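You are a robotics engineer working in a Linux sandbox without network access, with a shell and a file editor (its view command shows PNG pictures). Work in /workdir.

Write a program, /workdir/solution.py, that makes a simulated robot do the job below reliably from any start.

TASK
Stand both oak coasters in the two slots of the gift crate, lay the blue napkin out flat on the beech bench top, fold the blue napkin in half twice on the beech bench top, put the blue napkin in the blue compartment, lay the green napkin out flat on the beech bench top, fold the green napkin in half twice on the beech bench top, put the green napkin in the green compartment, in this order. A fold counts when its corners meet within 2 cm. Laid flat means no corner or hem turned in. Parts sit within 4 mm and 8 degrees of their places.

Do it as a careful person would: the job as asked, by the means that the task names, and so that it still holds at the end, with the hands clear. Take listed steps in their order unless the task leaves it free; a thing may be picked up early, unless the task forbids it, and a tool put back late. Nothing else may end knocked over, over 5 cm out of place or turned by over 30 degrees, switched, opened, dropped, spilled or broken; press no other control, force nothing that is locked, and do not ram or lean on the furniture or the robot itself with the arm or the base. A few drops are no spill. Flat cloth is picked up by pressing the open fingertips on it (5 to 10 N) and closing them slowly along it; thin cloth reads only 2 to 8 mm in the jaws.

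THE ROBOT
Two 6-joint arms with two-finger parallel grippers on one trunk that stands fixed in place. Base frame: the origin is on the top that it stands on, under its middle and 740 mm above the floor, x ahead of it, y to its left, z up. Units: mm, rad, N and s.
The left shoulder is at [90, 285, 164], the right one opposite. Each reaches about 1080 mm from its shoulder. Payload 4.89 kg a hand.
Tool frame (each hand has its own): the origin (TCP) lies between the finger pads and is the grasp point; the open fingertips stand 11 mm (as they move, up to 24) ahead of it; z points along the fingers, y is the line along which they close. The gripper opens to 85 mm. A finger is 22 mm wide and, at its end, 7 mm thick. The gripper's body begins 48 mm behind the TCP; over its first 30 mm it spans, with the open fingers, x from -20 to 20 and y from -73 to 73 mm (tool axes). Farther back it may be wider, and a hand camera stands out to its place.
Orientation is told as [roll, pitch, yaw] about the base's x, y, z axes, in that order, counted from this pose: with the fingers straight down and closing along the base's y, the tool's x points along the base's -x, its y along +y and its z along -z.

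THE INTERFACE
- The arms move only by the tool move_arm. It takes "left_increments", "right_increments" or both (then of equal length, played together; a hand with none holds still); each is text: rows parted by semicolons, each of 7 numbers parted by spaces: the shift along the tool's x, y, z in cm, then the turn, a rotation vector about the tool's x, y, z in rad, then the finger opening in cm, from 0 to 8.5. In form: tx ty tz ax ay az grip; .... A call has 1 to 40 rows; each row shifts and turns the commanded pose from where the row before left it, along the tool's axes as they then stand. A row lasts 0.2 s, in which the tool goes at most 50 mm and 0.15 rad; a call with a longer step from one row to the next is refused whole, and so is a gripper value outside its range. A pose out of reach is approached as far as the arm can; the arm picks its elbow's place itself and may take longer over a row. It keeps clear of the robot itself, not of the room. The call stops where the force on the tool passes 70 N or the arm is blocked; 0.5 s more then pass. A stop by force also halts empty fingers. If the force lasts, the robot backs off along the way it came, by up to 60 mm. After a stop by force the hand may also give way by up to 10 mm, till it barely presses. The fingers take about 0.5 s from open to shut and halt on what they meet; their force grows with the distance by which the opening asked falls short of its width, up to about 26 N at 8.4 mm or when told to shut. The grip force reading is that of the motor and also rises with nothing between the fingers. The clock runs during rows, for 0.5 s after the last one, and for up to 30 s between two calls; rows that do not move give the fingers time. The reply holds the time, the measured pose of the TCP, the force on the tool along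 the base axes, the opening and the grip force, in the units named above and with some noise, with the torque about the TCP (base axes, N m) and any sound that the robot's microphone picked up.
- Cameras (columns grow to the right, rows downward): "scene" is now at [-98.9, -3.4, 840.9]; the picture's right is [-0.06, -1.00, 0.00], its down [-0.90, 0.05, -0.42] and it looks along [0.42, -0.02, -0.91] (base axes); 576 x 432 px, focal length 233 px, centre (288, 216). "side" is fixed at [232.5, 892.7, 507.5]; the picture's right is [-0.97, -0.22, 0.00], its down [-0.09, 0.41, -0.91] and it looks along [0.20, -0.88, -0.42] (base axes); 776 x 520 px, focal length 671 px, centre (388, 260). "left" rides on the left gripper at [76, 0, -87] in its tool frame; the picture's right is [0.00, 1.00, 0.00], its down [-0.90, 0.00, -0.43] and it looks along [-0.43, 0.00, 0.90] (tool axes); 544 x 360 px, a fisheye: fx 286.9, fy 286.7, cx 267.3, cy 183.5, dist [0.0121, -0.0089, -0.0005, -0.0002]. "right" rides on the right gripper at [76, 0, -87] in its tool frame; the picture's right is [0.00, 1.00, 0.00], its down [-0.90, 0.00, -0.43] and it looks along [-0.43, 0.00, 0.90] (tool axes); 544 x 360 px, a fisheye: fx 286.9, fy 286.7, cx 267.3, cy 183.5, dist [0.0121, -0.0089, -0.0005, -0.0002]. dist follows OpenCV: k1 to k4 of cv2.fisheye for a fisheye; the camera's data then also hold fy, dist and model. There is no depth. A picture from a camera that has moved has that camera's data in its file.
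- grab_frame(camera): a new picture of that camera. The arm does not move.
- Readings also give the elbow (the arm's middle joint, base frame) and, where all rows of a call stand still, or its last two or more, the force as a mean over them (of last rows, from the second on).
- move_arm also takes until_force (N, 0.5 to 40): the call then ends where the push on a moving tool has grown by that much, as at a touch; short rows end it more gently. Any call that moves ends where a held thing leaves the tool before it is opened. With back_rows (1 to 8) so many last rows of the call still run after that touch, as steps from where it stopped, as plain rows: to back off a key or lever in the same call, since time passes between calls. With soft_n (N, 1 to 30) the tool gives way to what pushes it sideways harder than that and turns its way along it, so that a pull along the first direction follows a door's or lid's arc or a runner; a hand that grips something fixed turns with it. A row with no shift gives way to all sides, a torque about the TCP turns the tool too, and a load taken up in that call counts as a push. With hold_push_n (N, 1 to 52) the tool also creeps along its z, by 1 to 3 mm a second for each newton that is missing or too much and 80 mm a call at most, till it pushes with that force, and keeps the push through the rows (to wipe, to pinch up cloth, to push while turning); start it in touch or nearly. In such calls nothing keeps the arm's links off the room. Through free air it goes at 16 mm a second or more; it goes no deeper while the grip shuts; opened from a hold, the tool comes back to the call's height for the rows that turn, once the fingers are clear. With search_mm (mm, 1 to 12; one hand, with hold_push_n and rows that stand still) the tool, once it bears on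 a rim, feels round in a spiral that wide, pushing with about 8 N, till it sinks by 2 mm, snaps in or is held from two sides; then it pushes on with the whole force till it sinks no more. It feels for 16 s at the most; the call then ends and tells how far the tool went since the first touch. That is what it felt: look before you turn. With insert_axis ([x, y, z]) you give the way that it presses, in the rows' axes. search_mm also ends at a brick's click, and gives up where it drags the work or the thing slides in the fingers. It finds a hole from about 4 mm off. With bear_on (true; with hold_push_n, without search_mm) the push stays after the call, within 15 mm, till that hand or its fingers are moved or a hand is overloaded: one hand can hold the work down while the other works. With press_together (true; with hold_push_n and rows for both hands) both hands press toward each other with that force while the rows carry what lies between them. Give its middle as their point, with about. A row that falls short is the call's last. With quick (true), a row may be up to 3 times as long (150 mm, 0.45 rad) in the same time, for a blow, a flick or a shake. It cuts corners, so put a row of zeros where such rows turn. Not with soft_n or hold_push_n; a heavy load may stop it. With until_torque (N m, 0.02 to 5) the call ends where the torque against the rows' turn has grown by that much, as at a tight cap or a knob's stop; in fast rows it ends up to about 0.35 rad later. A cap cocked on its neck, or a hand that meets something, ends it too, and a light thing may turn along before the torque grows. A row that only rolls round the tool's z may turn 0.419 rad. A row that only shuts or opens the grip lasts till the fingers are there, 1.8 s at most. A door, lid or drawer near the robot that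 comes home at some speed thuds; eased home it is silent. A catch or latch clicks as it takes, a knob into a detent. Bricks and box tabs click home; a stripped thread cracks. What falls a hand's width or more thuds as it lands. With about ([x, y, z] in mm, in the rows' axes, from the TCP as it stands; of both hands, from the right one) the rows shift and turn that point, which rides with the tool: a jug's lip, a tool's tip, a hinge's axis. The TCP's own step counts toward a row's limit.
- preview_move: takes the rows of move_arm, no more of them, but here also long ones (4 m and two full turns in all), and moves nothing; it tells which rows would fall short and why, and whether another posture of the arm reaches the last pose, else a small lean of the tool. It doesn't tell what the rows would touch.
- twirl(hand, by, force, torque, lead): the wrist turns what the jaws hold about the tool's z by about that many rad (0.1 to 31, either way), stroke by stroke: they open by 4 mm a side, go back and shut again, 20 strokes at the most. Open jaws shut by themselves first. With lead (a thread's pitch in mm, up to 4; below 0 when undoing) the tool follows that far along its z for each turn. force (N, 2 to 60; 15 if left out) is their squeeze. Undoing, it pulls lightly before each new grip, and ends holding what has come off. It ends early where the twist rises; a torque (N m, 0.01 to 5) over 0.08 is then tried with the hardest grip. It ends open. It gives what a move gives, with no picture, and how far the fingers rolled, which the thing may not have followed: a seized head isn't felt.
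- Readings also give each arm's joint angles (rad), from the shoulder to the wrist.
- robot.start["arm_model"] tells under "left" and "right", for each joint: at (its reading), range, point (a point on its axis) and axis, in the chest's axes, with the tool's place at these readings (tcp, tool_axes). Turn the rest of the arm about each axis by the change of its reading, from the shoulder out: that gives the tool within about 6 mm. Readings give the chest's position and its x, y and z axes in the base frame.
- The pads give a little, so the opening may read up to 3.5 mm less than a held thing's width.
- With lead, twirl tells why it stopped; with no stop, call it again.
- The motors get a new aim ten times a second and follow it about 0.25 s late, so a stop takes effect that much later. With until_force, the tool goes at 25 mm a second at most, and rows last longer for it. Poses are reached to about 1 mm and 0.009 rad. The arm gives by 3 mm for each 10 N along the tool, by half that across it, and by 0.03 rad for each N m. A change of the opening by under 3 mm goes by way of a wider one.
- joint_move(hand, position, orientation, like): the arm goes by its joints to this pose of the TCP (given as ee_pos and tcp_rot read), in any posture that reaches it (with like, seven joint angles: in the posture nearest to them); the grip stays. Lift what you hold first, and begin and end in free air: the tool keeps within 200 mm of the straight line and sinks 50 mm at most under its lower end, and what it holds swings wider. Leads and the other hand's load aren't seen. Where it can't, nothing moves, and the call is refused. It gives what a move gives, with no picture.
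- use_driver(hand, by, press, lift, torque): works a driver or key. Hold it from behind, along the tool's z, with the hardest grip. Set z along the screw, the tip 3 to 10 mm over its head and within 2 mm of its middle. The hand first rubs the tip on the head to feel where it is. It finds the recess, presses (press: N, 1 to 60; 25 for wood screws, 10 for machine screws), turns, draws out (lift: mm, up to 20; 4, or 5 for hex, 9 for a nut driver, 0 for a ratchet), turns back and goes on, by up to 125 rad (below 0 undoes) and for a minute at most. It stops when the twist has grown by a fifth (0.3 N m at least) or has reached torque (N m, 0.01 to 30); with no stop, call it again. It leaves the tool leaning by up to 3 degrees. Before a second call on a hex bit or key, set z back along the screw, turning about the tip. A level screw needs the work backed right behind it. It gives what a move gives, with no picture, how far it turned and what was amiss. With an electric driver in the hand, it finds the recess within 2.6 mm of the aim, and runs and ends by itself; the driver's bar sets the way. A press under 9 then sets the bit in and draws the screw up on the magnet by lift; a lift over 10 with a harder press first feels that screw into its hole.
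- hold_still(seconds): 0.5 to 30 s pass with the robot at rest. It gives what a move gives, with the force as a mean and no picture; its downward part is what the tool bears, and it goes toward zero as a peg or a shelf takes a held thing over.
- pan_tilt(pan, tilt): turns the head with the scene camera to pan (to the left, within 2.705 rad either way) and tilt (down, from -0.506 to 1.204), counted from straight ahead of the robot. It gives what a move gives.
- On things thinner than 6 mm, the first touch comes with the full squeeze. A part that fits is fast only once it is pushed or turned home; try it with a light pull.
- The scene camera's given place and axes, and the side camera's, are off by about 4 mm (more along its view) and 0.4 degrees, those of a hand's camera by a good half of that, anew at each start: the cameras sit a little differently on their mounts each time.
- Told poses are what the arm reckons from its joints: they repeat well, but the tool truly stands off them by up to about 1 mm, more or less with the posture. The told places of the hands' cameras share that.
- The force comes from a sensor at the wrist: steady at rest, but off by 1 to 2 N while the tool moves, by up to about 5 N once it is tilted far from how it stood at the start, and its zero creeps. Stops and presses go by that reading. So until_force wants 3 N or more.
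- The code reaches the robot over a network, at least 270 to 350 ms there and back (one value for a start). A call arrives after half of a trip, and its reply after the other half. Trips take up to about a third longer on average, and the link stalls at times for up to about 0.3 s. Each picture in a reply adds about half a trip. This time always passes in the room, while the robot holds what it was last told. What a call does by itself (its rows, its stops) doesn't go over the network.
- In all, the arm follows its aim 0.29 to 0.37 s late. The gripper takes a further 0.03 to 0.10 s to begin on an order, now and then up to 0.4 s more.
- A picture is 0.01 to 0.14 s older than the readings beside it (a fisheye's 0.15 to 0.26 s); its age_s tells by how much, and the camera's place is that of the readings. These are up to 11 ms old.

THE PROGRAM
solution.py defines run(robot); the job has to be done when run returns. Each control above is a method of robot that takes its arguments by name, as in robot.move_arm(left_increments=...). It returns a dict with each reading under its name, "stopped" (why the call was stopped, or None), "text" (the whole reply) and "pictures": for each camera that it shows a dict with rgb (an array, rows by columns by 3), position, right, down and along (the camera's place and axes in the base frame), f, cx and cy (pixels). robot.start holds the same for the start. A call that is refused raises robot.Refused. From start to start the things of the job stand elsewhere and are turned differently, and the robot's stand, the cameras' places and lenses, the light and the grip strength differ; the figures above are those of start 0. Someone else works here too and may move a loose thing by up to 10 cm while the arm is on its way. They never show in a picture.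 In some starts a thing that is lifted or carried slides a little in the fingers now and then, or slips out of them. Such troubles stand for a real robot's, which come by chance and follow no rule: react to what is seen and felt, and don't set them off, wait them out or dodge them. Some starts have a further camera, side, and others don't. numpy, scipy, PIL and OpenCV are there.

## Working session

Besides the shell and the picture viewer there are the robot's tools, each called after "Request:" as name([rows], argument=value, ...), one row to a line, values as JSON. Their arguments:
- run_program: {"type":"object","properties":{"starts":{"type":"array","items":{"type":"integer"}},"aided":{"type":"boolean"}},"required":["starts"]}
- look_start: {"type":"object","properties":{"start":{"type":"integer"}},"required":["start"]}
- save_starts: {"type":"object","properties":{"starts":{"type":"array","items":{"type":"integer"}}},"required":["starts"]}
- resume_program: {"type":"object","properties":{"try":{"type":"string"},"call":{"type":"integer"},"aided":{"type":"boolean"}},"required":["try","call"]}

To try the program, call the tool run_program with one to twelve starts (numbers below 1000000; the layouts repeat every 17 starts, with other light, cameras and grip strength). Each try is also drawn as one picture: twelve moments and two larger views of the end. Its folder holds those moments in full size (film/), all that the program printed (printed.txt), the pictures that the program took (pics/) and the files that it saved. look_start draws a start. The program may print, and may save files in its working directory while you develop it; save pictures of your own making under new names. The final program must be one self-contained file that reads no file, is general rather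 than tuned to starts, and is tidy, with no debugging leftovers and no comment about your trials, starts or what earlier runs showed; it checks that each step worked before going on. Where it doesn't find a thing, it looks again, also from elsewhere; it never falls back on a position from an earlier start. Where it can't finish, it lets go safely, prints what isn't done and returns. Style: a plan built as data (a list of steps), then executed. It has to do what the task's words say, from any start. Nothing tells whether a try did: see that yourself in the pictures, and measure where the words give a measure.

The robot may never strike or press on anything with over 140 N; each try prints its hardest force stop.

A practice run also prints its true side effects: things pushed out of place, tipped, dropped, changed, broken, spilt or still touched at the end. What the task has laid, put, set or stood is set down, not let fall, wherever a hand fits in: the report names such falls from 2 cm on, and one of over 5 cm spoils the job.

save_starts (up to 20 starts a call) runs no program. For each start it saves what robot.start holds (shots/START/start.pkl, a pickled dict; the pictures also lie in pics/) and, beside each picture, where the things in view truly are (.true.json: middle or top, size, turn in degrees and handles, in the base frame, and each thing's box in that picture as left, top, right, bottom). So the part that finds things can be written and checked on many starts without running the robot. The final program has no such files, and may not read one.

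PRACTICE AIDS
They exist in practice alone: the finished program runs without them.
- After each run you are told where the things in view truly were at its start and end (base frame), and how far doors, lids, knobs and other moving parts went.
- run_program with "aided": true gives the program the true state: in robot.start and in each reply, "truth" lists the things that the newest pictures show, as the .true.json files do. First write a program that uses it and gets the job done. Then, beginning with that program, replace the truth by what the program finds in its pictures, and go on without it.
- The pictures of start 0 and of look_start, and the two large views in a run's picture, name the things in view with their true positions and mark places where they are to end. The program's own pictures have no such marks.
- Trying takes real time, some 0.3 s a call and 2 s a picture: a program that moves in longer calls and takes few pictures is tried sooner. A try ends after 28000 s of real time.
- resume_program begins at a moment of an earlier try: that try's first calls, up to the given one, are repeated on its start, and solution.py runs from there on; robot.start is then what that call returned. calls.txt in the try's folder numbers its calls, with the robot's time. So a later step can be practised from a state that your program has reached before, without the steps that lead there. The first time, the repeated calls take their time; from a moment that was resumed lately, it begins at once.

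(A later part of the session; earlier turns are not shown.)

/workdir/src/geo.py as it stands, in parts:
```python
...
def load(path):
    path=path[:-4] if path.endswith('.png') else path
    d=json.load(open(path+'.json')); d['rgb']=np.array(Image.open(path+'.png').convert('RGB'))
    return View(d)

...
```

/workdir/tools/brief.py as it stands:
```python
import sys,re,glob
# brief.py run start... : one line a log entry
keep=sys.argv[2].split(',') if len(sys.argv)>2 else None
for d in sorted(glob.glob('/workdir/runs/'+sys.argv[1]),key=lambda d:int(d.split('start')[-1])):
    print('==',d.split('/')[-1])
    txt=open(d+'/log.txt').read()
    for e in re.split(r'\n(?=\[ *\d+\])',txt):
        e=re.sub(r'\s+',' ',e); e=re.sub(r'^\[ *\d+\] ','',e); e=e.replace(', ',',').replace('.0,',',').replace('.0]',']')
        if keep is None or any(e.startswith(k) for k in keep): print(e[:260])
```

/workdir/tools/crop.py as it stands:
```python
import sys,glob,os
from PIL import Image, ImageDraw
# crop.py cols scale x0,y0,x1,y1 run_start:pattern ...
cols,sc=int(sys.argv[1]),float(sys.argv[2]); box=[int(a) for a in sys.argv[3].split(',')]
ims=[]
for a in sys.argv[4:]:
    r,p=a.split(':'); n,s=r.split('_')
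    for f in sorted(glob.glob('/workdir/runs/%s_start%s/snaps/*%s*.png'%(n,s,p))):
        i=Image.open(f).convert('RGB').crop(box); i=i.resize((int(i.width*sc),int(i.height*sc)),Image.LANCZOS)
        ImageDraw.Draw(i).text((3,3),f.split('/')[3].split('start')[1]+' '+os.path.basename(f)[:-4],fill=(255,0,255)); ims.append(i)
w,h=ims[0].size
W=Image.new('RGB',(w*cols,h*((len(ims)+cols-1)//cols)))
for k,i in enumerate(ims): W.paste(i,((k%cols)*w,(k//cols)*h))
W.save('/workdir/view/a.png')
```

View /workdir/start0/pics/000_scene.png

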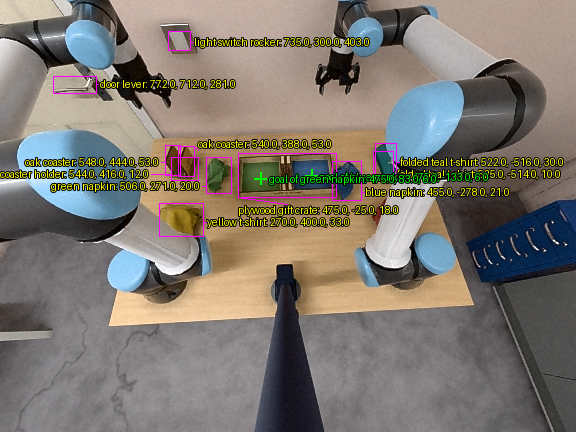

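View /workdir/start0/pics/000_side.png

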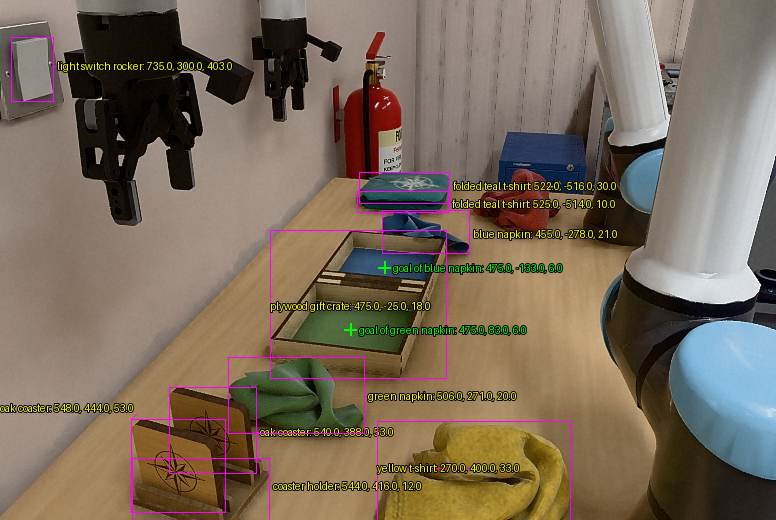

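```bash
cd /workdir; ls runs/014_start0 runs/014_start0/snaps runs/015_start0/snaps; python3 tools/brief.py '014*'; python3 tools/brief.py '015*'; python3 tools/brief.py '016_start23'; python3 - <<'E'
import json
d=json.load(open('/workdir/shots/0/pics/000_scene.true.json'))
for t in d['things']: print({k:v for k,v in t.items() if k!='box'})
print([k for k in d])
E
```

```text
runs/014_start0:
calls.txt
film
film.png
log.txt
pics
printed.txt
snaps
solution.py

runs/014_start0/snaps:
001_laid_left.json
001_laid_left.png
002_fold1_left.json
002_fold1_left.png
003_fold2_left.json
003_fold2_left.png
004_grip3_right.json
004_grip3_right.png
005_carried_scene.json
005_carried_scene.png
006_end_right.json
006_end_right.png

runs/015_start0/snaps:
001_laid_left.json
001_laid_left.png
002_laid_left.json
002_laid_left.png
003_laid_left.json
003_laid_left.png
004_laid_left.json
004_laid_left.png
== 014_start0
laid t 105.0 [[357,120,1],[122,120,13],[123,-134,13],[361,-125,1]] 0.96 14.0
area 61050 quad [[105,120],[108,-132],[358,-131],[354,114]] sides [252.6 249.2 245. 248.6] gaps [11.1 9.9 7.1 3.3]
pinched t 115.8 L [128.2,-8.1,25.3] o2.0 f[-3.4,3.4,15.8] R [334,-7.5,24.5] o2.0 f[0.6,0.7,7.2] [[359,107,1],[120,104,13],[120,-120,14],[360,-113,1]] 0.86 15.0
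lifted t 119.9 L [129.7,95.5,162.3] o2.0 f[-0.3,-0.6,-1.5] R [334.9,94.1,161] o2.0 f[0.1,-0.6,-0.2] [[360,90,25],[124,113,23],[119,76,24],[354,92,26]] 0.09 150.0
down t 125.1 L [127.5,-64.9,27.7] o2.0 f[0.6,-1.2,-1] R [332.6,-67.7,26.8] o2.0 f[1.1,-0.6,-2] [[362,57,1],[122,61,19],[109,62,1],[362,54,1]] 0.49 19.0
released t 130.7 [[362,57,1],[122,61,19],[109,62,1],[362,54,1]] 0.5 19.0
fold1 t 133.1 [[362,57,1],[122,61,19],[109,62,1],[362,54,1]] 0.5 19.0
area 30993 quad [[104,-63],[356,-66],[355,57],[108,63]] sides [252.5 122.4 246.7 126.9] gaps [2.2 1. 2.7 4.9]
pinched t 143.6 L [231.1,39.7,27.5] o2.8 f[-0.5,-0.6,1.6] R [230.5,-44.7,26.9] o9.6 f[1,-0.1,1.2] [[344,58,1],[142,59,18],[125,60,1],[344,56,1]] 0.44 19.0
lifted t 147.5 L [150.6,39.9,160.2] o2.8 f[0.1,-0.7,0.1] R [149.3,-45.2,160.4] o9.6 f[0.7,0.8,-0.6] [[155,71,42],[115,63,52],[153,70,41],[156,64,30]] 0.1 152.0
down t 152.2 L [309.9,37.8,31.2] o3.2 f[-1.2,0.1,0.8] R [308,-47.1,30.3] o9.6 f[0.4,0.2,-1] [[220,82,3],[215,67,21],[199,72,1],[196,68,1]] 0.24 24.0
released t 157.0 [[220,82,4],[214,67,21],[199,72,1],[196,69,1]] 0.25 24.0
fold2 t 160.6 [[220,82,4],[214,67,21],[199,72,1],[196,69,1]] 0.25 24.0
area 14825 quad [[181,-52],[306,-61],[309,58],[195,78]] sides [125.4 118.6 115.8 131. ] gaps [ 7.4 3.1 -1.7 10.4]
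pinched t 172.6 R [276.5,2.7,25.2] o8.4 f[2,-1.4,8.9] [[209,81,4],[209,68,21],[194,73,1],[191,69,1]] 0.22 30.0
lifted t 176.6 R [195.1,3.6,186.6] o2.8 f[0.4,-1.2,-0.5] [[227,65,60],[180,70,97],[208,71,82],[216,67,68]] 0.09 194.0
carried t 179.6 R [414.3,-132,211.6] o2.8 f[0.2,0,-0.5] [[435,-64,86],[389,-71,121],[413,-63,106],[428,-66,93]] 0.09 219.0
in t 185.4 R [528.7,-132.8,41.6] o2.8 f[-0.5,0.5,1.5] [[457,-62,7],[467,-70,28],[452,-65,8],[447,-65,7]] 0.22 49.0
released t 189.7 [[457,-62,7],[467,-69,28],[452,-65,8],[447,-65,7]] 0.24 47.0 
== 015_start0
laid t 105.0 [[357,120,1],[122,120,13],[123,-134,13],[361,-125,1]] 0.96 14.0
area 61050 quad [[105,120],[108,-132],[358,-131],[354,114]] sides [252.6 249.2 245. 248.6] gaps [11.1 9.9 7.1 3.3]
pinched t 118.0 L [321.7,93.1,25.3] o2.0 f[0.8,0.6,6.5] R [325.5,-110.3,25.2] o2.0 f[0,-1.7,8.2] [[333,123,8],[134,117,13],[140,-139,13],[344,-128,2]] 0.85 19.0
taut t 126.3 L [114.8,-149.2,262.6] o2.0 f[1.6,-0.1,-0.2] R [335.9,-148.8,261.4] o2.0 f[-1.7,-0.1,-0.5] stopped in row 5 (left hand): the force on the tool changed by as much [[87,-133,242],[96,-157,45],[350,-159,43],[341,-140,213]] 0.1 250.0
down t 132.7 L [114.5,108.1,29] o2.0 f[0.9,0.7,0.6] R [333.6,109,30.3] o2.0 f[-1,-0.3,-0.2] [[85,124,7],[96,-67,13],[350,-68,13],[341,134,1]] 0.81 19.0
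opened t 136.4 L [113.9,130.6,22.7] o46.4 f[-0.8,-2.3,5.4] R [333.8,132.3,22.1] o46.8 f[0.2,-1.6,4.6] [[88,167,4],[95,-68,13],[350,-66,13],[338,175,2]] 0.95 14.0
released t 138.8 [[88,167,4],[95,-68,13],[350,-66,13],[338,174,2]] 0.95 14.0
laid t 142.2 [[88,167,4],[95,-68,13],[350,-66,13],[338,174,2]] 0.95 14.0
area 60722 quad [[88,167],[94,-80],[344,-76],[341,164]] sides [246.8 250.1 239.6 253.2] gaps [1.5 9.4 8.8 7.4]
pinched t 158.0 L [106.5,128.8,25.2] o2.0 f[-1.9,0.5,19.3] R [320.1,125.9,24.6] o2.4 f[0.6,0.3,5.4] [[94,153,1],[113,-56,13],[368,-36,13],[342,152,2]] 0.83 15.0
taut t 165.8 L [114.1,-150.2,262.1] o2.0 f[1.6,0.3,-1.3] R [336.1,-149,262.2] o2.0 f[-2.7,-0.2,0] stopped in row 5 (right hand): the force on the tool changed by as muc [[104,-140,214],[132,-162,45],[386,-165,77],[355,-139,212]] 0.12 251.0
down t 172.2 L [112.4,107,29.8] o2.0 f[4,0,-0.6] R [336.1,109.8,33.2] o2.0 f[-3.6,-0.9,6.4] [[103,133,1],[129,-67,13],[383,-40,14],[352,134,1]] 0.78 23.0
opened t 175.9 L [110.6,130.4,25.6] o46.4 f[0.1,-0.4,-0.4] R [337,132.6,21.8] o46.8 f[0.1,-2.2,9.7] [[106,162,1],[128,-70,13],[382,-41,14],[353,170,1]] 0.89 17.0
released t 178.4 [[106,162,1],[128,-70,13],[382,-41,14],[352,170,1]] 0.89 14.0
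laid t 181.8 [[106,162,1],[128,-70,13],[382,-41,14],[352,170,1]] 0.89 14.0
area 56463 quad [[98,159],[126,-79],[381,-48],[348,162]] sides [239.4 256.3 213.2 249.4] gaps [4.8 8.8 9.5 0.9]
pinched t 193.5 L [143.1,-49.5,25.3] o2.0 f[-1.2,1.6,7.9] R [356.6,-23.1,25.1] o10.0 f[0.8,-2.3,6.8] [[99,148,1],[133,-51,22],[380,-35,1],[350,169,1]] 0.84 23.0
taut t 201.0 L [113.4,151,261.2] o2.0 f[2.1,-1,-0.8] R [335.6,149.4,262] o10.0 f[-2.4,-0.3,-0.5] stopped in row 5 (left hand): the force on the tool changed by as much [[101,147,35],[103,151,258],[354,136,232],[348,146,41]] 0.1 259.0
down t 207.4 L [112.9,-107.9,33.2] o2.0 f[1.6,0.5,7.8] R [335.3,-107.1,28.8] o10.0 f[-2.5,-0.4,0.2] [[95,78,1],[102,-108,30],[354,-122,1],[345,76,1]] 0.78 31.0
opened t 211.3 L [112,-130.3,22.6] o46.4 f[-0.7,1.8,5.7] R [335.4,-130.2,22.2] o46.8 f[0.2,1.4,5.1] [[93,75,1],[104,-151,7],[354,-162,1],[344,76,1]] 0.91 18.0
released t 213.7 [[92,75,1],[104,-152,5],[352,-162,8],[344,76,1]] 0.91 18.0
laid t 216.0 [[92,75,1],[104,-152,5],[352,-162,8],[344,76,1]] 0.91 18.0
area 57453 quad [[99,-145],[352,-166],[341,71],[91,76]] sides [253.9 237.4 250.3 221.1] gaps [-0.9 6.3 2.5 4.1] 
== 016_start23
[{'name': 'oak coaster','centre': [492,460,53],'size': [90,10,90],'yaw': 24,'tilt': 0,'foot_top_z': [8,98]},{'name': 'oak coaster','centre': [469,512,53],'size': [90,10,90],'yaw': 24,'tilt': 0,'foot_top_z': [8,98]}]
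crate t 9.7 [451,-24.9,159.9] [ 0. 0. -3.1] 85.2 0.0 [-0.1,0.3,0.6] [[[492,460,53],24,0],[[469,512,53],24,0],[[475,-25,18],0,0]] 
crate t 16.2 [501.9,-25,159.8] [-0. 0. 0.] 85.2 0.0 [-0.5,-0.3,0.4] [[[492,460,53],24,0],[[469,512,53],24,0],[[475,-25,18],0,0]] 
high t 20.3 [519.4,405.8,299.6] [-0. 0.3 0. ] 85.2 0.0 [0.2,-0.4,-1.4] [[[492,460,53],24,0],[[469,512,53],24,0],[[481,486,12],24,0],[[475,-25,18],0,0]] 
close t 23.0 [518.9,472.3,164.7] [-0. 0. 0.4] 60.4 0.2 [-0.3,0.1,0.3] [[[492,460,53],24,0],[[469,512,53],24,0],[[481,486,12],24,0],[[475,-25,18],0,0]] 
grasp t 29.7 [491.6,460.6,96.2] [0. 0. 0.4] 10.0 23.9 [-0.4,0.7,0.5] [[[492,459,53],24,0],[[469,511,53],24,0],[[481,486,12],24,0],[[475,-25,18],0,0]] 
lifted t 32.9 [491.7,460.2,209.7] [0. 0. 0.4] 10.0 24.2 [0.2,0,-0.5] [[[492,459,167],24,0],[[469,511,53],24,0],[[481,486,12],24,0],[[475,-25,18],0,0]] 
over t 37.1 [476,-37.8,140.1] [ 0. -0. 0.] 10.0 23.1 [-0.3,-0.4,-0.1] [[[476,-39,97],0,0],[[469,511,53],24,0],[[475,-25,18],0,0]] 
in t 41.2 [476.3,-37.7,124.4] [ 0. -0. 0.] 10.0 23.6 [0.2,-0.1,0.8] stopped in row 6 (left hand): the force on the tool changed [[[476,-39,81],0,0],[[469,511,53],24,0],[[475,-25,18],0,0]] 
out t 44.2 [476.5,-37.3,150] [ 0. -0. 0.] 17.2 0.0 [-0.1,-0.1,-0.4] [[[473,-38,51],0,0],[[469,511,53],24,0],[[475,-25,18],0,0]] 
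placed t 45.8 [499.8,-24.5,174.7] [0. 0. 0.] 85.2 0.0 [0.1,-0.5,0.2] [[[473,-38,51],0,0],[[469,511,53],24,0],[[475,-25,18],0,0]] 
high t 49.7 [520.8,406.2,300] [-0. 0.3 -0. ] 85.2 0.1 [0.4,0.1,-1.2] [[[473,-38,51],0,0],[[469,511,53],24,0],[[481,486,12],24,0],[[475,-25,18],0,0]] 
close t 52.7 [496.3,523.5,164.5] [0. 0. 0.4] 60.0 0.0 [-0.2,0,0.3] [[[473,-38,51],0,0],[[469,511,53],24,0],[[481,486,12],24,0],[[475,-25,18],0,0]] 
grasp t 59.1 [469.3,511.5,95.6] [0. 0. 0.4] 10.0 23.6 [-0.5,0.2,1.2] [[[473,-38,51],0,0],[[470,511,53],24,0],[[481,486,12],24,0],[[475,-25,18],0,0]] 
lifted t 62.4 [469.2,511.3,209.7] [0. 0. 0.4] 10.0 23.8 [-0.3,-0.3,-0.6] [[[473,-38,51],0,0],[[470,510,167],24,0],[[481,486,12],24,0],[[475,-25,18],0,0]] 
over t 66.6 [474.7,-12,139.8] [0. 0. 0.] 10.0 24.1 [-0.3,-0.2,-0.5] [[[473,-38,51],0,0],[[474,-13,97],0,0],[[475,-25,18],0,0]] 
in t 72.2 [475.1,-11.9,93.8] [0. 0. 0.] 10.0 24.4 [-0.2,0.2,1.3] stopped in row 13 (left hand): the force on the tool changed [[[473,-38,51],0,0],[[474,-13,51],0,0],[[475,-25,18],0,0]] 
out t 75.6 [474.6,-12,149.9] [0. 0. 0.] 17.2 0.1 [-0.3,0.1,-0.1] [[[473,-37,51],0,0],[[474,-13,51],0,0],[[475,-25,18],0,0]] 
placed t 77.2 [499.2,-25.3,174.8] [-0. -0. 0.] 84.8 0.2 [-0.8,0,0] [[[473,-37,51],0,0],[[474,-13,51],0,0],[[475,-25,18],0,0]] 
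{'name': 'oak coaster', 'centre': [540.0, 388.0, 53.0], 'size': [90.0, 10.0, 90.0], 'yaw': -8.0, 'tilt': 0, 'foot_top_z': [8.0, 98.0]}
{'name': 'oak coaster', 'centre': [548.0, 444.0, 53.0], 'size': [90.0, 10.0, 90.0], 'yaw': -8.0, 'tilt': 0, 'foot_top_z': [8.0, 98.0]}
{'name': 'blue napkin', 'centre': [455.0, -278.0, 21.0], 'corners': [[345.0, -252.0, 14.0], [473.0, -346.0, 1.0], [529.0, -297.0, 2.0], [415.0, -211.0, 41.0]], 'top_z': 60.0, 'own_corners': [[453.0, -302.0, 1.0], [529.0, -297.0, 2.0], [520.0, -264.0, 9.0], [360.0, -245.0, 1.0]], 'lies_open': 0.23}
{'name': 'beech bench top', 'top': [325.0, -25.0, 0.0], 'size': [1210.0, 790.0], 'yaw': -90.0}
{'name': 'blue compartment', 'top': [475.0, -133.0, 6.0], 'size': [168.0, 168.0], 'yaw': 0.0}
{'name': 'green napkin', 'centre': [506.0, 271.0, 20.0], 'corners': [[409.0, 275.0, 13.0], [538.0, 217.0, 3.0], [576.0, 297.0, 19.0], [429.0, 299.0, 17.0]], 'top_z': 62.0, 'own_corners': [[511.0, 256.0, 1.0], [576.0, 297.0, 19.0], [560.0, 266.0, 42.0], [428.0, 247.0, 6.0]], 'lies_open': 0.19}
{'name': 'green compartment', 'top': [475.0, 83.0, 6.0], 'size': [168.0, 168.0], 'yaw': 0.0}
{'name': 'light switch rocker', 'centre': [735.0, 300.0, 403.0], 'handles': [[736.0, 300.0, 383.0]], 'moves': 'turns', 'axis': [0.0, -1.0, 0.0], 'pivot': [737.0, 300.0, 403.0], 'now': 7.0, 'shut_open': [-7.0, 7.0]}
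{'name': 'coaster holder', 'centre': [544.0, 416.0, 12.0], 'size': [110.0, 84.0, 24.0], 'yaw': -8.0, 'tilt': 0, 'foot_top_z': [0.0, 24.0]}
{'name': 'plywood gift crate', 'centre': [475.0, -25.0, 18.0], 'size': [180.0, 396.0, 36.0], 'yaw': 0.0, 'tilt': 0, 'foot_top_z': [0.0, 36.0]}
{'name': 'door lever', 'centre': [772.0, 712.0, 281.0], 'handles': [[694.0, 742.0, 282.0]], 'moves': 'turns', 'axis': [-1.0, 0.0, 0.0], 'pivot': [752.0, 672.0, 280.0], 'now': -0.0, 'shut_open': [0.0, 40.0]}
{'name': 'folded teal t-shirt', 'centre': [522.0, -516.0, 30.0], 'size': [180.0, 199.0, 20.0], 'yaw': -89.0, 'tilt': 0, 'foot_top_z': [20.0, 41.0]}
{'name': 'yellow t-shirt', 'centre': [270.0, 400.0, 33.0], 'corners': [[188.0, 345.0, 9.0], [338.0, 332.0, 17.0], [363.0, 461.0, 14.0], [272.0, 492.0, 12.0]], 'top_z': 107.0, 'own_corners': [[306.0, 487.0, 2.0], [178.0, 386.0, 2.0], [253.0, 363.0, 1.0], [357.0, 439.0, 1.0]], 'lies_open': 0.21, 'neck': [317.0, 330.0, 10.0]}
{'name': 'folded teal t-shirt', 'centre': [525.0, -514.0, 10.0], 'size': [180.0, 199.0, 20.0], 'yaw': -91.0, 'tilt': 0, 'foot_top_z': [-2.0, 22.0]}
['time_s', 'things']
```

```bash
cd /workdir; python3 tools/tops.py '011*' laid 1.9; python3 tools/brief.py '011*' laid,hems,take: | cut -c1-230
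```

```text
== 011_start0
take: length 201 tip [ 7.9 -47.2 -199.2] reach [45.9 66.5] spot [-39.1 -64.6] yaw -2.45
laid0 t 79.0 [[245,41,1],[116,90,1],[191,-85,1],[156,-129,1]] 0.42 34.0
hems [(8,[78,86],[67,-157]),(11,[102,94],[67,-157]),(13.4,[67,-157],[240,41])]
laid1 t 104.7 [[254,41,1],[132,98,1],[204,-81,1],[169,-124,1]] 0.41 33.0
hems [(10.1,[96,99],[80,-141]),(11.6,[118,106],[80,-141]),(14.3,[80,-141],[248,40])]
take: length 255 tip [ 0.3 -1.6 -253.2] reach [60.1 55.6] spot [ -6. -27.1] yaw -0.25
laid2 t 171.4 [[110,167,1],[253,79,6],[164,-108,1],[216,0,2]] 0.45 26.0
hems [(5.8,[149,-129],[247,76]),(27.8,[247,76],[149,-129])]
laid3 t 208.5 [[96,78,1],[112,-165,12],[316,-154,17],[338,82,1]] 0.86 22.0
hems [(4.3,[94,75],[111,-168]),(5.1,[333,81],[94,75]),(5.4,[332,-160],[333,81])]
laid4 t 243.5 [[102,-146,1],[346,-165,1],[369,70,1],[122,82,1]] 0.93 12.0
== 011_start1
take: length 303 tip [ 3.1 9.5 -300.2] reach [60.1 66.2] spot [-20.6 -25.7] yaw -0.25
laid0 t 77.7 [[211,-44,1],[178,-174,1],[300,16,5],[92,132,9]] 0.59 23.0
hems [(6.9,[70,110],[92,-135]),(8.1,[298,15],[92,135]),(8.2,[177,-170],[298,15])]
laid1 t 113.6 [[269,-64,1],[384,-113,34],[210,32,5],[98,-172,1]] 0.63 34.0
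hems [(7.6,[211,31],[102,-196]),(8.3,[102,-196],[353,-188]),(9.5,[387,-153],[211,31])]
take: length 327 tip [ -24.1 -39.3 -324.8] reach [60.5 45.7] spot [10.2 2.1] yaw -2.16
laid2 t 173.1 [[185,-171,1],[144,-85,28],[145,159,5],[280,40,18]] 0.56 28.0
hems []
take: length 330 tip [ 18.5 -11.3 -328. ] reach [62.9 41.4] spot [20.7 25. ] yaw 0.54
laid3 t 256.4 [[132,-158,1],[291,-32,1],[197,176,4],[202,58,11]] 0.58 22.0
== 011_start2
take: length 246 tip [ 5. -15.5 -244. ] reach [63.6 54.3] spot [ 39.9 -17.4] yaw -1.62
laid0 t 72.6 [[229,-10,1],[186,-99,1],[206,127,4],[119,142,1]] 0.4 32.0
hems [(11.8,[72,150],[113,-76]),(19.9,[229,-8],[72,150]),(26.5,[113,-76],[72,150])]
take: length 285 tip [ 11.7 -28.1 -283.1] reach [83.9 44.8] spot [38.7 28.3] yaw 1.33
laid1 t 147.3 [[313,-96,1],[164,-146,1],[177,76,14],[240,98,7]] 0.63 26.0
hems [(3.1,[99,88],[121,-156]),(22.5,[313,-97],[187,106]),(27,[121,-156],[99,88])]
laid2 t 180.9 [[313,33,1],[341,-149,3],[102,-104,5],[68,-17,16]] 0.71 21.0
hems [(2.9,[313,29],[64,-20]),(3.7,[98,-181],[344,-171]),(27.3,[64,-20],[313,29])]
laid3 t 213.8 [[352,-168,8],[346,75,3],[97,73,3],[103,-175,1]] 0.94 10.0
== 011_start3
take: length 252 tip [ -74.7 -24.5 -250.2] reach [38. 56.] spot [-65.3 9.9] yaw 2.02
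laid0 t 74.1 [[233,-39,5],[103,148,1],[167,138,1],[164,-117,4]] 0.4 32.0
hems [(5.3,[68,141],[93,-108]),(9.6,[165,-114],[165,138]),(12.1,[233,-38],[68,141])]
laid1 t 110.0 [[299,-26,5],[72,-141,2],[171,6,2],[385,-127,12]] 0.53 21.0
hems [(6.9,[389,-127],[171,6]),(14.2,[298,-25],[77,-136]),(14.3,[353,-182],[171,6])]
laid2 t 143.9 [[115,129,5],[142,-11,1],[111,-192,20],[55,18,2]] 0.39 24.0
hems []
take: length 345 tip [ 11.2 17.3 -342.3] reach [36.1 11.9] spot [12.2 6.5] yaw -1.37
laid3 t 206.4 [[136,167,9],[226,-17,1],[123,-193,16],[185,-49,1]] 0.43 23.0
hems [(14,[121,-195],[242,12]),(24.2,[245,-33],[134,168]),(32.8,[242,12],[121,-195])]
take: length 288 tip [ 3.1 22.9 -285.8] reach [95. 68.7] spot [-39.2 3.1] yaw -0.97
laid4 t 278.6 [[305,-68,1],[127,-131,1],[74,19,1],[191,154,6]] 0.62 35.0
== 011_start4
take: length 195 tip [ 25.9 -25.9 -193.2] reach [62.6 58.8] spot [-23.6 -10.2] yaw -0.05
laid0 t 79.0 [[110,112,9],[173,95,1],[202,-52,2],[129,-46,21]] 0.36 37.0
hems [(11,[109,113],[104,-145]),(15.5,[104,-145],[171,91]),(17.6,[171,91],[104,-145])]
take: length 273 tip [ -11. -34.1 -270.5] reach [78.2 17.9] spot [35. 14.6] yaw 0.73
laid1 t 141.2 [[185,123,1],[321,-85,1],[180,-187,1],[215,51,1]] 0.58 33.0
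hems [(7.5,[318,-85],[205,129]),(28.9,[205,129],[318,-85])]
take: length 288 tip [ 14. -6.6 -285.6] reach [37.8 90.6] spot [-37.8 33.9] yaw -0.41
laid2 t 202.1 [[317,-85,1],[98,-172,1],[147,37,1],[179,127,4]] 0.7 34.0
hems [(2,[316,-85],[178,126]),(7.6,[100,-168],[316,-85]),(14.7,[80,-122],[316,-85])]
laid3 t 235.5 [[357,-153,12],[349,87,1],[107,86,1],[106,-157,12]] 0.91 13.0
== 011_start5
take: length 240 tip [ -40.9 -19.5 -237.3] reach [69.9 42.7] spot [-24. -28.7] yaw -0.55
laid0 t 79.3 [[153,-130,1],[168,88,1],[219,38,1],[137,-141,1]] 0.37 21.0
hems [(10.7,[90,119],[135,-139]),(20,[135,-139],[90,119])]
take: length 330 tip [ 4.1 -8.3 -327.3] reach [58.4 60.5] spot [ -7.4 -36.7] yaw 0.05
laid1 t 140.6 [[176,-178,3],[306,32,1],[124,163,23],[246,-39,4]] 0.58 23.0
hems [(1.8,[176,-179],[304,32]),(7.8,[304,32],[119,174]),(13.5,[304,32],[116,149])]
laid2 t 177.0 [[352,-164,7],[99,-150,13],[97,95,4],[346,86,1]] 0.93 14.0
laid3 t 209.2 [[342,87,5],[87,66,1],[98,-175,3],[349,-159,11]] 0.95 13.0
```

View /workdir/view/a.png

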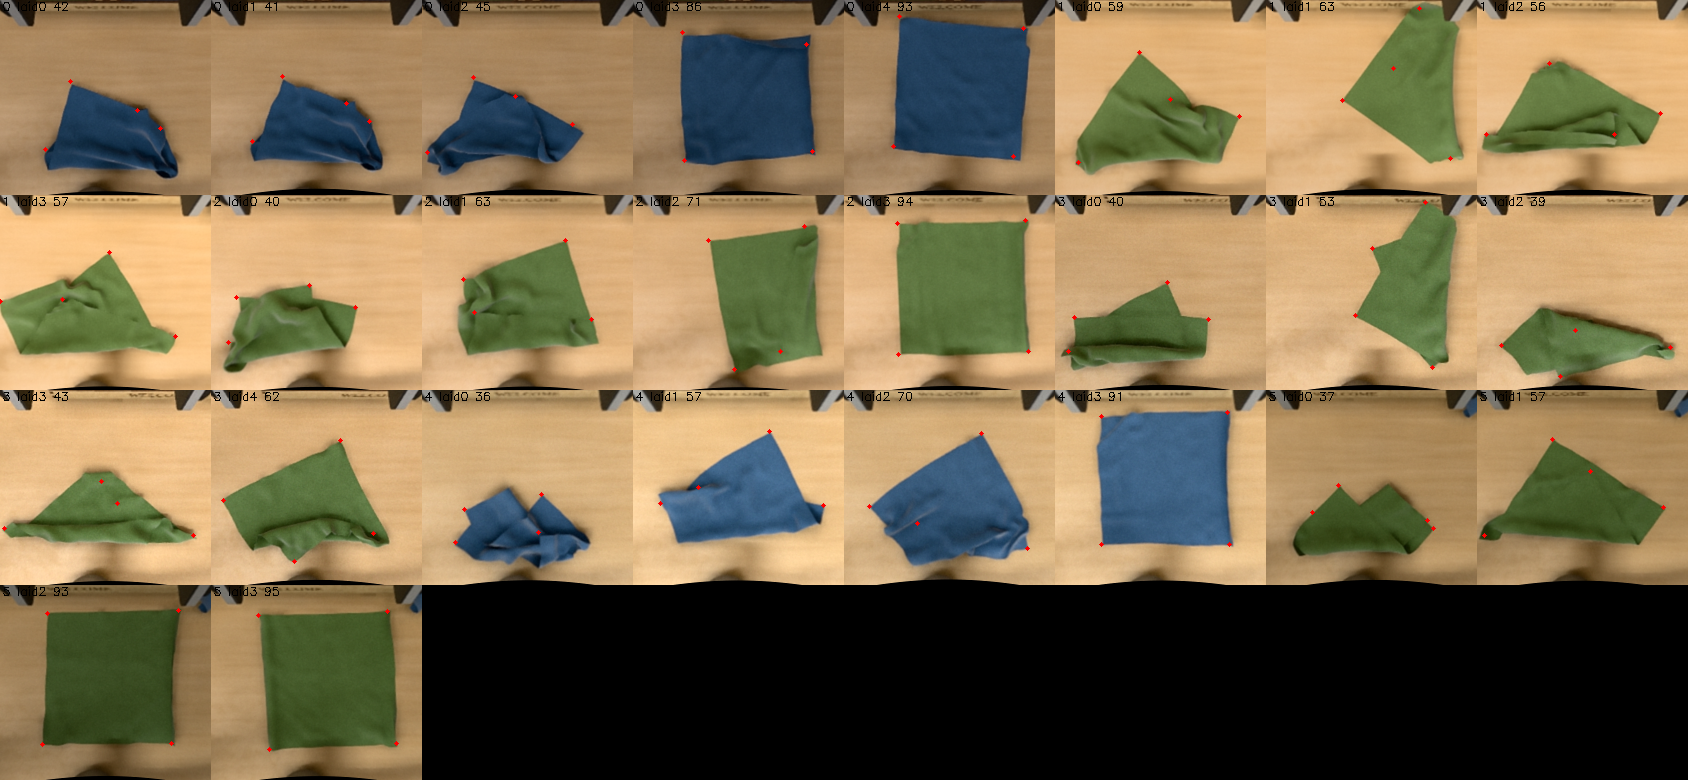

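```bash
cd /workdir; cat runs/014_start0/solution.py | tail -25; cat runs/016_start23/printed.txt | head -20; tail -5 runs/016_start23/calls.txt; python3 - <<'E'
import json,glob
for s in range(17):
    d=json.load(open('/workdir/shots/%d/pics/000_scene.true.json'%s))
    T={}
    for t in d['things']: T.setdefault(t['name'],t)
    import pickle
    st=pickle.load(open('/workdir/shots/%d/start.pkl'%s,'rb'))
    g=lambda n,k='centre': (T[n][k] if n in T else None)
    print(s,g('plywood gift crate')[1],'hold',g('coaster holder'),g('coaster holder','yaw'),'gr',g('green napkin'),'bl',g('blue napkin'),'L',st['left_ee_pos'],'R',st['right_ee_pos'],round(st['left_tcp_rot'][2],2),round(st['right_tcp_rot'][2],2),st['head pan, tilt'] if 'head pan, tilt' in st else '')
print(st.keys())
E
```

```text
from dev import *
from cloth import *
import traceback
def measure(o):
    q=o.quad(); gaps=np.array([-o.depth(c) for c in q])
    log('area %.0f'%o.area,'quad',q.round().tolist(),'sides',side_lengths(q),'gaps',gaps)
    return q,gaps
def run(robot):
    A=Hands(robot)
    for h in HANDS: A.aim[h].grip=85
    N=Napkin(A,'blue',-25)
    q,_=measure(N.survey('left','laid'))
    a,b,c,d=facing(q,heading(np.pi/2))
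    near,far=(b+c)/2,(a+d)/2
    u=unit(far-near); way=np.array([u[1],-u[0]])
    N.halve({'left':Grip(near+u*22,way,bearing(u)),'right':Grip(far-u*22,way,bearing(u))},way,np.array([225,-55]),opening=40)
    q,_=measure(N.survey('left','fold1',5))
    a,b,c,d=facing(q,heading(0))
    l,r=(b+c)/2,(a+d)/2
    u=unit(l-r); way=np.array([u[1],-u[0]])
    N.halve({'left':Grip(l-u*24,way,bearing(-u),u*0.15),'right':Grip(r+u*22,way,bearing(u),-u*0.15)},way,np.array([300,0]),opening=45,above=8,level=4,press=9,tilt=0.4)
    q,_=measure(N.survey('left','fold2',8))
    N.put_away(q,np.array([475,-133.]))
    A.route({'right':Pose([500,-133,230],turned(0,0.3),85)})
    snap(A,'right','end')
37 72.2 s move_arm
38 73.6 s move_arm
39 75.6 s move_arm
40 77.2 s move_arm
41 77.6 s grab_frame
0 -25.0 hold [544.0, 416.0, 12.0] -8.0 gr [506.0, 271.0, 20.0] bl [455.0, -278.0, 21.0] L [559.3, 394.3, 317.4] R [667.6, -213.3, 258.7] 0.0 0.0 [-0.056, 1.134]
1 -25.0 hold [528.0, 453.0, 12.0] -33.0 gr [490.0, 257.0, 15.0] bl [455.0, -279.0, 21.0] L [577.9, 353.3, 304.3] R [535.6, -166.7, 263.8] -0.01 0.0 [-0.059, 1.141]
2 -25.0 hold [625.0, 408.0, 12.0] 27.0 gr [486.0, 285.0, 21.0] bl [455.0, -279.0, 21.0] L [644.5, 333.0, 249.8] R [520.2, -210.1, 328.1] 0.0 0.0 [-0.028, 1.11]
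3 -125.0 hold [485.0, 366.0, 12.0] -27.0 gr [488.0, 168.0, 20.0] bl [455.0, -378.0, 21.0] L [544.8, 132.9, 320.7] R [661.1, -379.2, 280.3] 0.0 0.0 [-0.278, 1.201]
4 -25.0 hold [471.0, 451.0, 12.0] -15.0 gr [470.0, 259.0, 15.0] bl [455.0, -278.0, 21.0] L [554.9, 313.5, 315.7] R [640.6, -170.1, 279.7] 0.0 0.0 [-0.049, 1.157]
5 25.0 hold None None gr [491.0, 287.0, 16.0] bl [455.0, -229.0, 21.0] L [293.4, 739.7, 346.2] R [557.2, -65.2, 287.8] 0.0 0.0 [0.079, 1.155]
6 -25.0 hold [481.0, 486.0, 12.0] 24.0 gr [494.0, 255.0, 18.0] bl [455.0, -279.0, 21.0] L [327.3, 720.9, 264.6] R [589.2, -187.5, 319.7] 0.0 0.0 [-0.07, 1.148]
7 -25.0 hold [608.0, 372.0, 12.0] -2.0 gr [478.0, 249.0, 13.0] bl [455.0, -279.0, 21.0] L [610.8, 288.5, 248.2] R [598.2, -248.9, 311.6] 0.0 0.0 [-0.052, 1.148]
8 -125.0 hold [510.0, 335.0, 12.0] 0.0 gr [479.0, 170.0, 22.0] bl [455.0, -378.0, 21.0] L [549.7, 112.4, 341.9] R [533.9, -378.9, 244.4] 0.0 0.0 [-0.216, 1.201]
9 -25.0 hold [470.0, 410.0, 12.0] -5.0 gr [489.0, 275.0, 16.0] bl [455.0, -278.0, 21.0] L [570.3, 262.8, 290.7] R [597.7, -124.8, 306.6] 0.0 0.0 [-0.037, 1.14]
10 -125.0 hold [596.0, 344.0, 12.0] -8.0 gr [494.0, 185.0, 22.0] bl [455.0, -379.0, 21.0] L [544.4, 136.4, 275.6] R [508.3, -238.6, 299.6] 0.0 0.0 [-0.272, 1.194]
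11 25.0 hold [550.0, 507.0, 12.0] -30.0 gr [494.0, 305.0, 18.0] bl [455.0, -228.0, 21.0] L [472.1, 372.5, 337.4] R [548.4, -118.5, 289.6] 0.0 0.0 [0.03, 1.143]
12 -125.0 hold [455.0, 364.0, 12.0] 4.0 gr [457.0, 177.0, 19.0] bl [455.0, -378.0, 21.0] L [427.2, 571.9, 350.5] R [601.4, -390.3, 304.7] 0.0 0.0 [-0.29, 1.201]
13 -125.0 hold [582.0, 347.0, 12.0] 32.0 gr [484.0, 157.0, 19.0] bl [455.0, -378.0, 21.0] L [550.4, 107.1, 329.1] R [609.9, -386.8, 269.6] 0.0 0.0 [-0.267, 1.201]
14 -25.0 hold [508.0, 469.0, 12.0] -13.0 gr [502.0, 255.0, 17.0] bl [455.0, -279.0, 21.0] L [468.3, 309.1, 335.7] R [583.7, -195.8, 305.1] 0.0 0.0 [-0.07, 1.162]
15 25.0 hold [432.0, 543.0, 12.0] 6.0 gr [485.0, 292.0, 19.0] bl [455.0, -229.0, 21.0] L [460.4, 414.8, 289.6] R [466.9, -87.0, 344.4] 0.0 0.0 [0.077, 1.145]
16 -125.0 hold [524.0, 370.0, 12.0] -32.0 gr [505.0, 160.0, 17.0] bl [455.0, -378.0, 21.0] L [549.9, 112.8, 278.5] R [628.7, -297.9, 252.5] 0.0 0.0 [-0.278, 1.147]
dict_keys(['stopped', 'text', 't', 'left_ee_pos', 'left_tcp_rot', 'left_wrist_force', 'left_ft_torque', 'left_opening', 'left_gripper_force', 'left_joint angles', 'left_elbow', 'right_ee_pos', 'right_tcp_rot', 'right_wrist_force', 'right_ft_torque', 'right_opening', 'right_gripper_force', 'right_joint angles', 'right_elbow', 'chest position', 'chest axes', 'head pan, tilt', 'pictures', 'arm_model'])
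```

```bash
cd /workdir; python3 tools/crop.py 3 1 0,0,544,360 016_23:high 016_23:close 016_23:over  016_23:placed 016_23:crate
```

```text
(no output)
```

View /workdir/view/a.png

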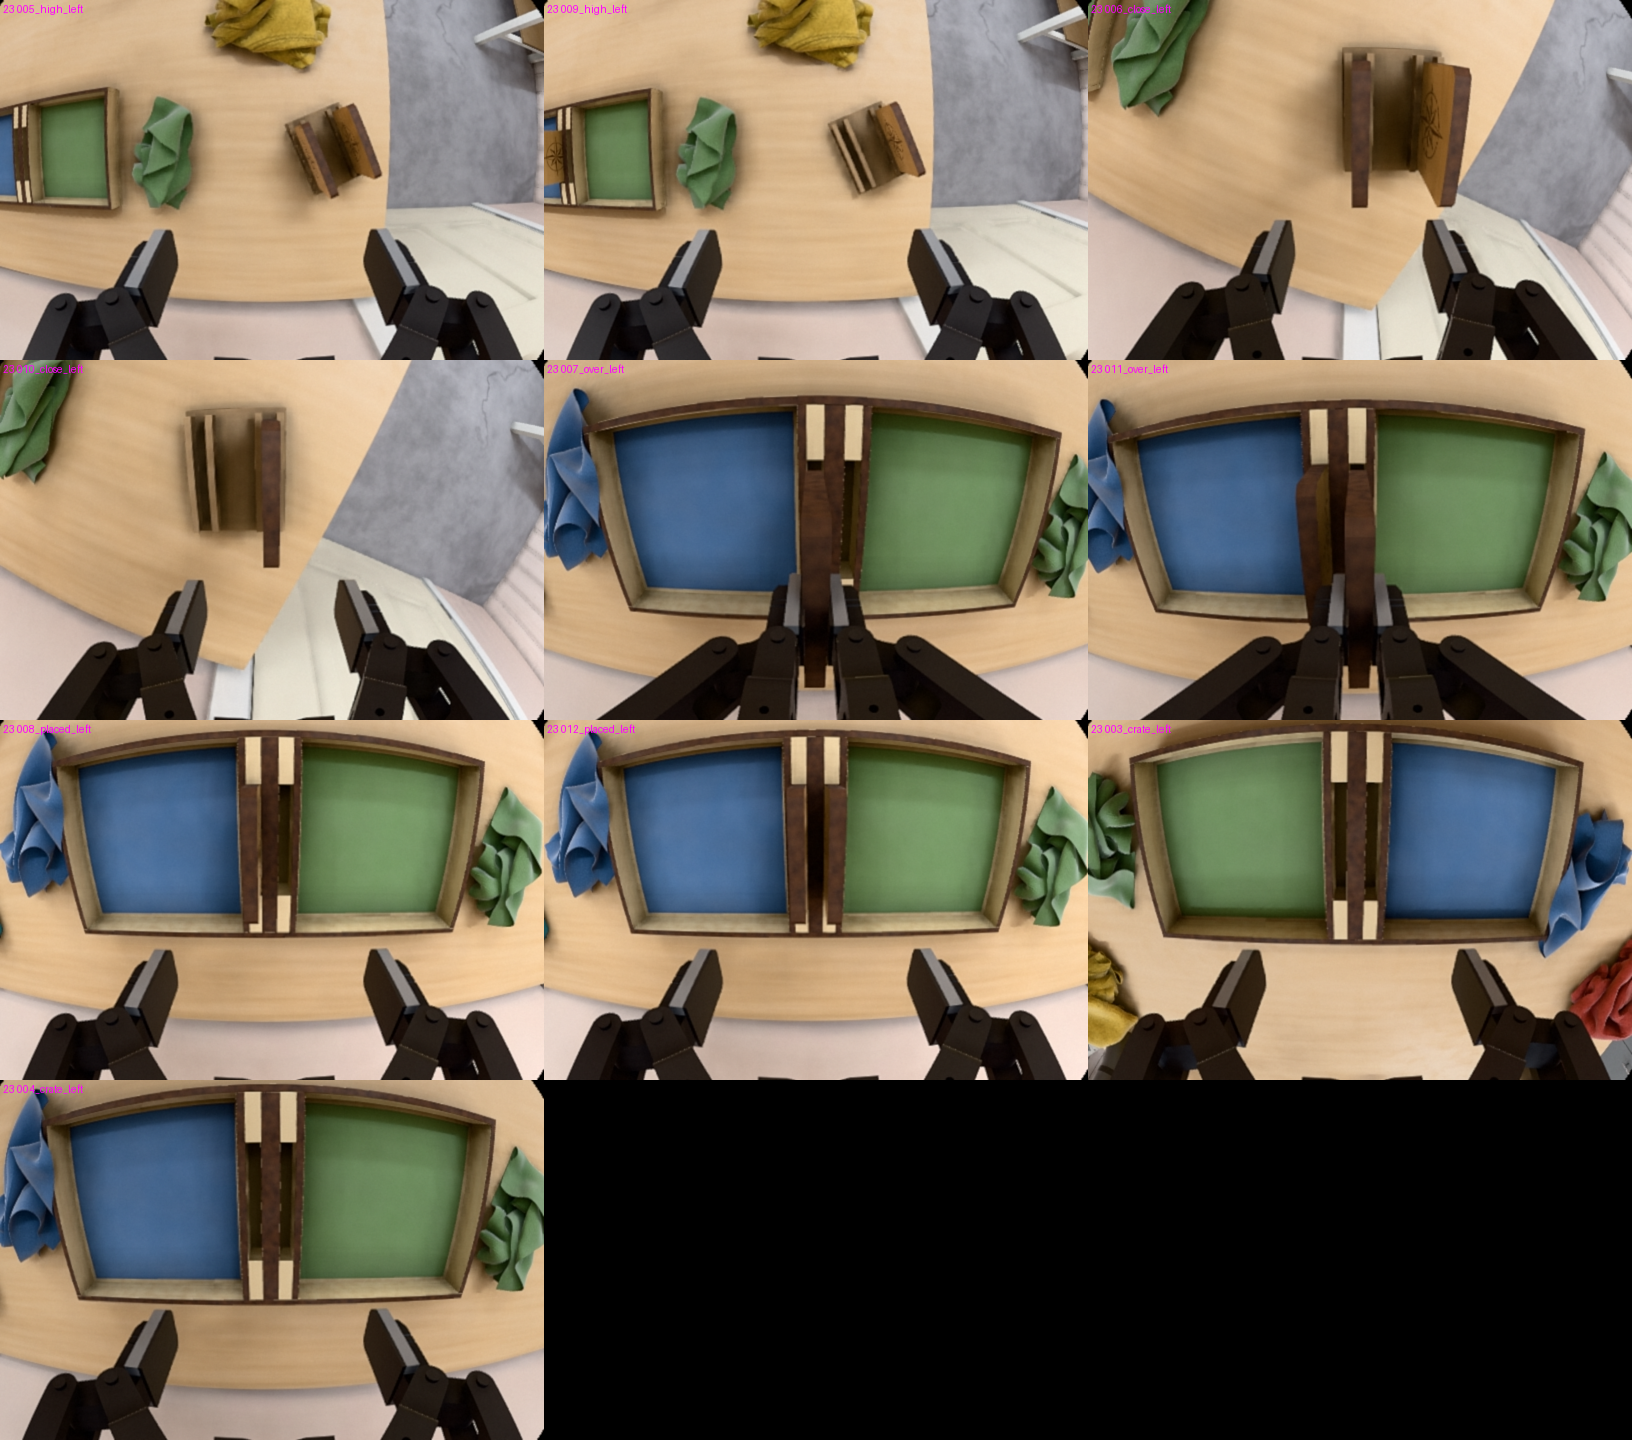

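```bash
cd /workdir; python3 tools/crop.py 3 1 0,0,544,360 014_0:fold1 014_0:fold2 014_0:grip3  014_0:end 011_0:heap 011_1:heap; grep -h -o "stopped in row[^[]*" runs/016*/log.txt | sed 's/[0-9]\+/N/' | sort | uniq -c; grep -rh -o '"stopped": "[^"]*' runs/016*/snaps/*.json | sed 's/[0-9]\+/N/' | sort | uniq -c; grep -l "left the" runs/016*/log.txt
```

```text
      9 stopped in row N (left hand): the force on the tool changed 
      4 stopped in row N (left hand): the force on the tool changed  
      1 stopped in row N (left hand): the held thing left the tool;  
runs/016_start30/log.txt
```

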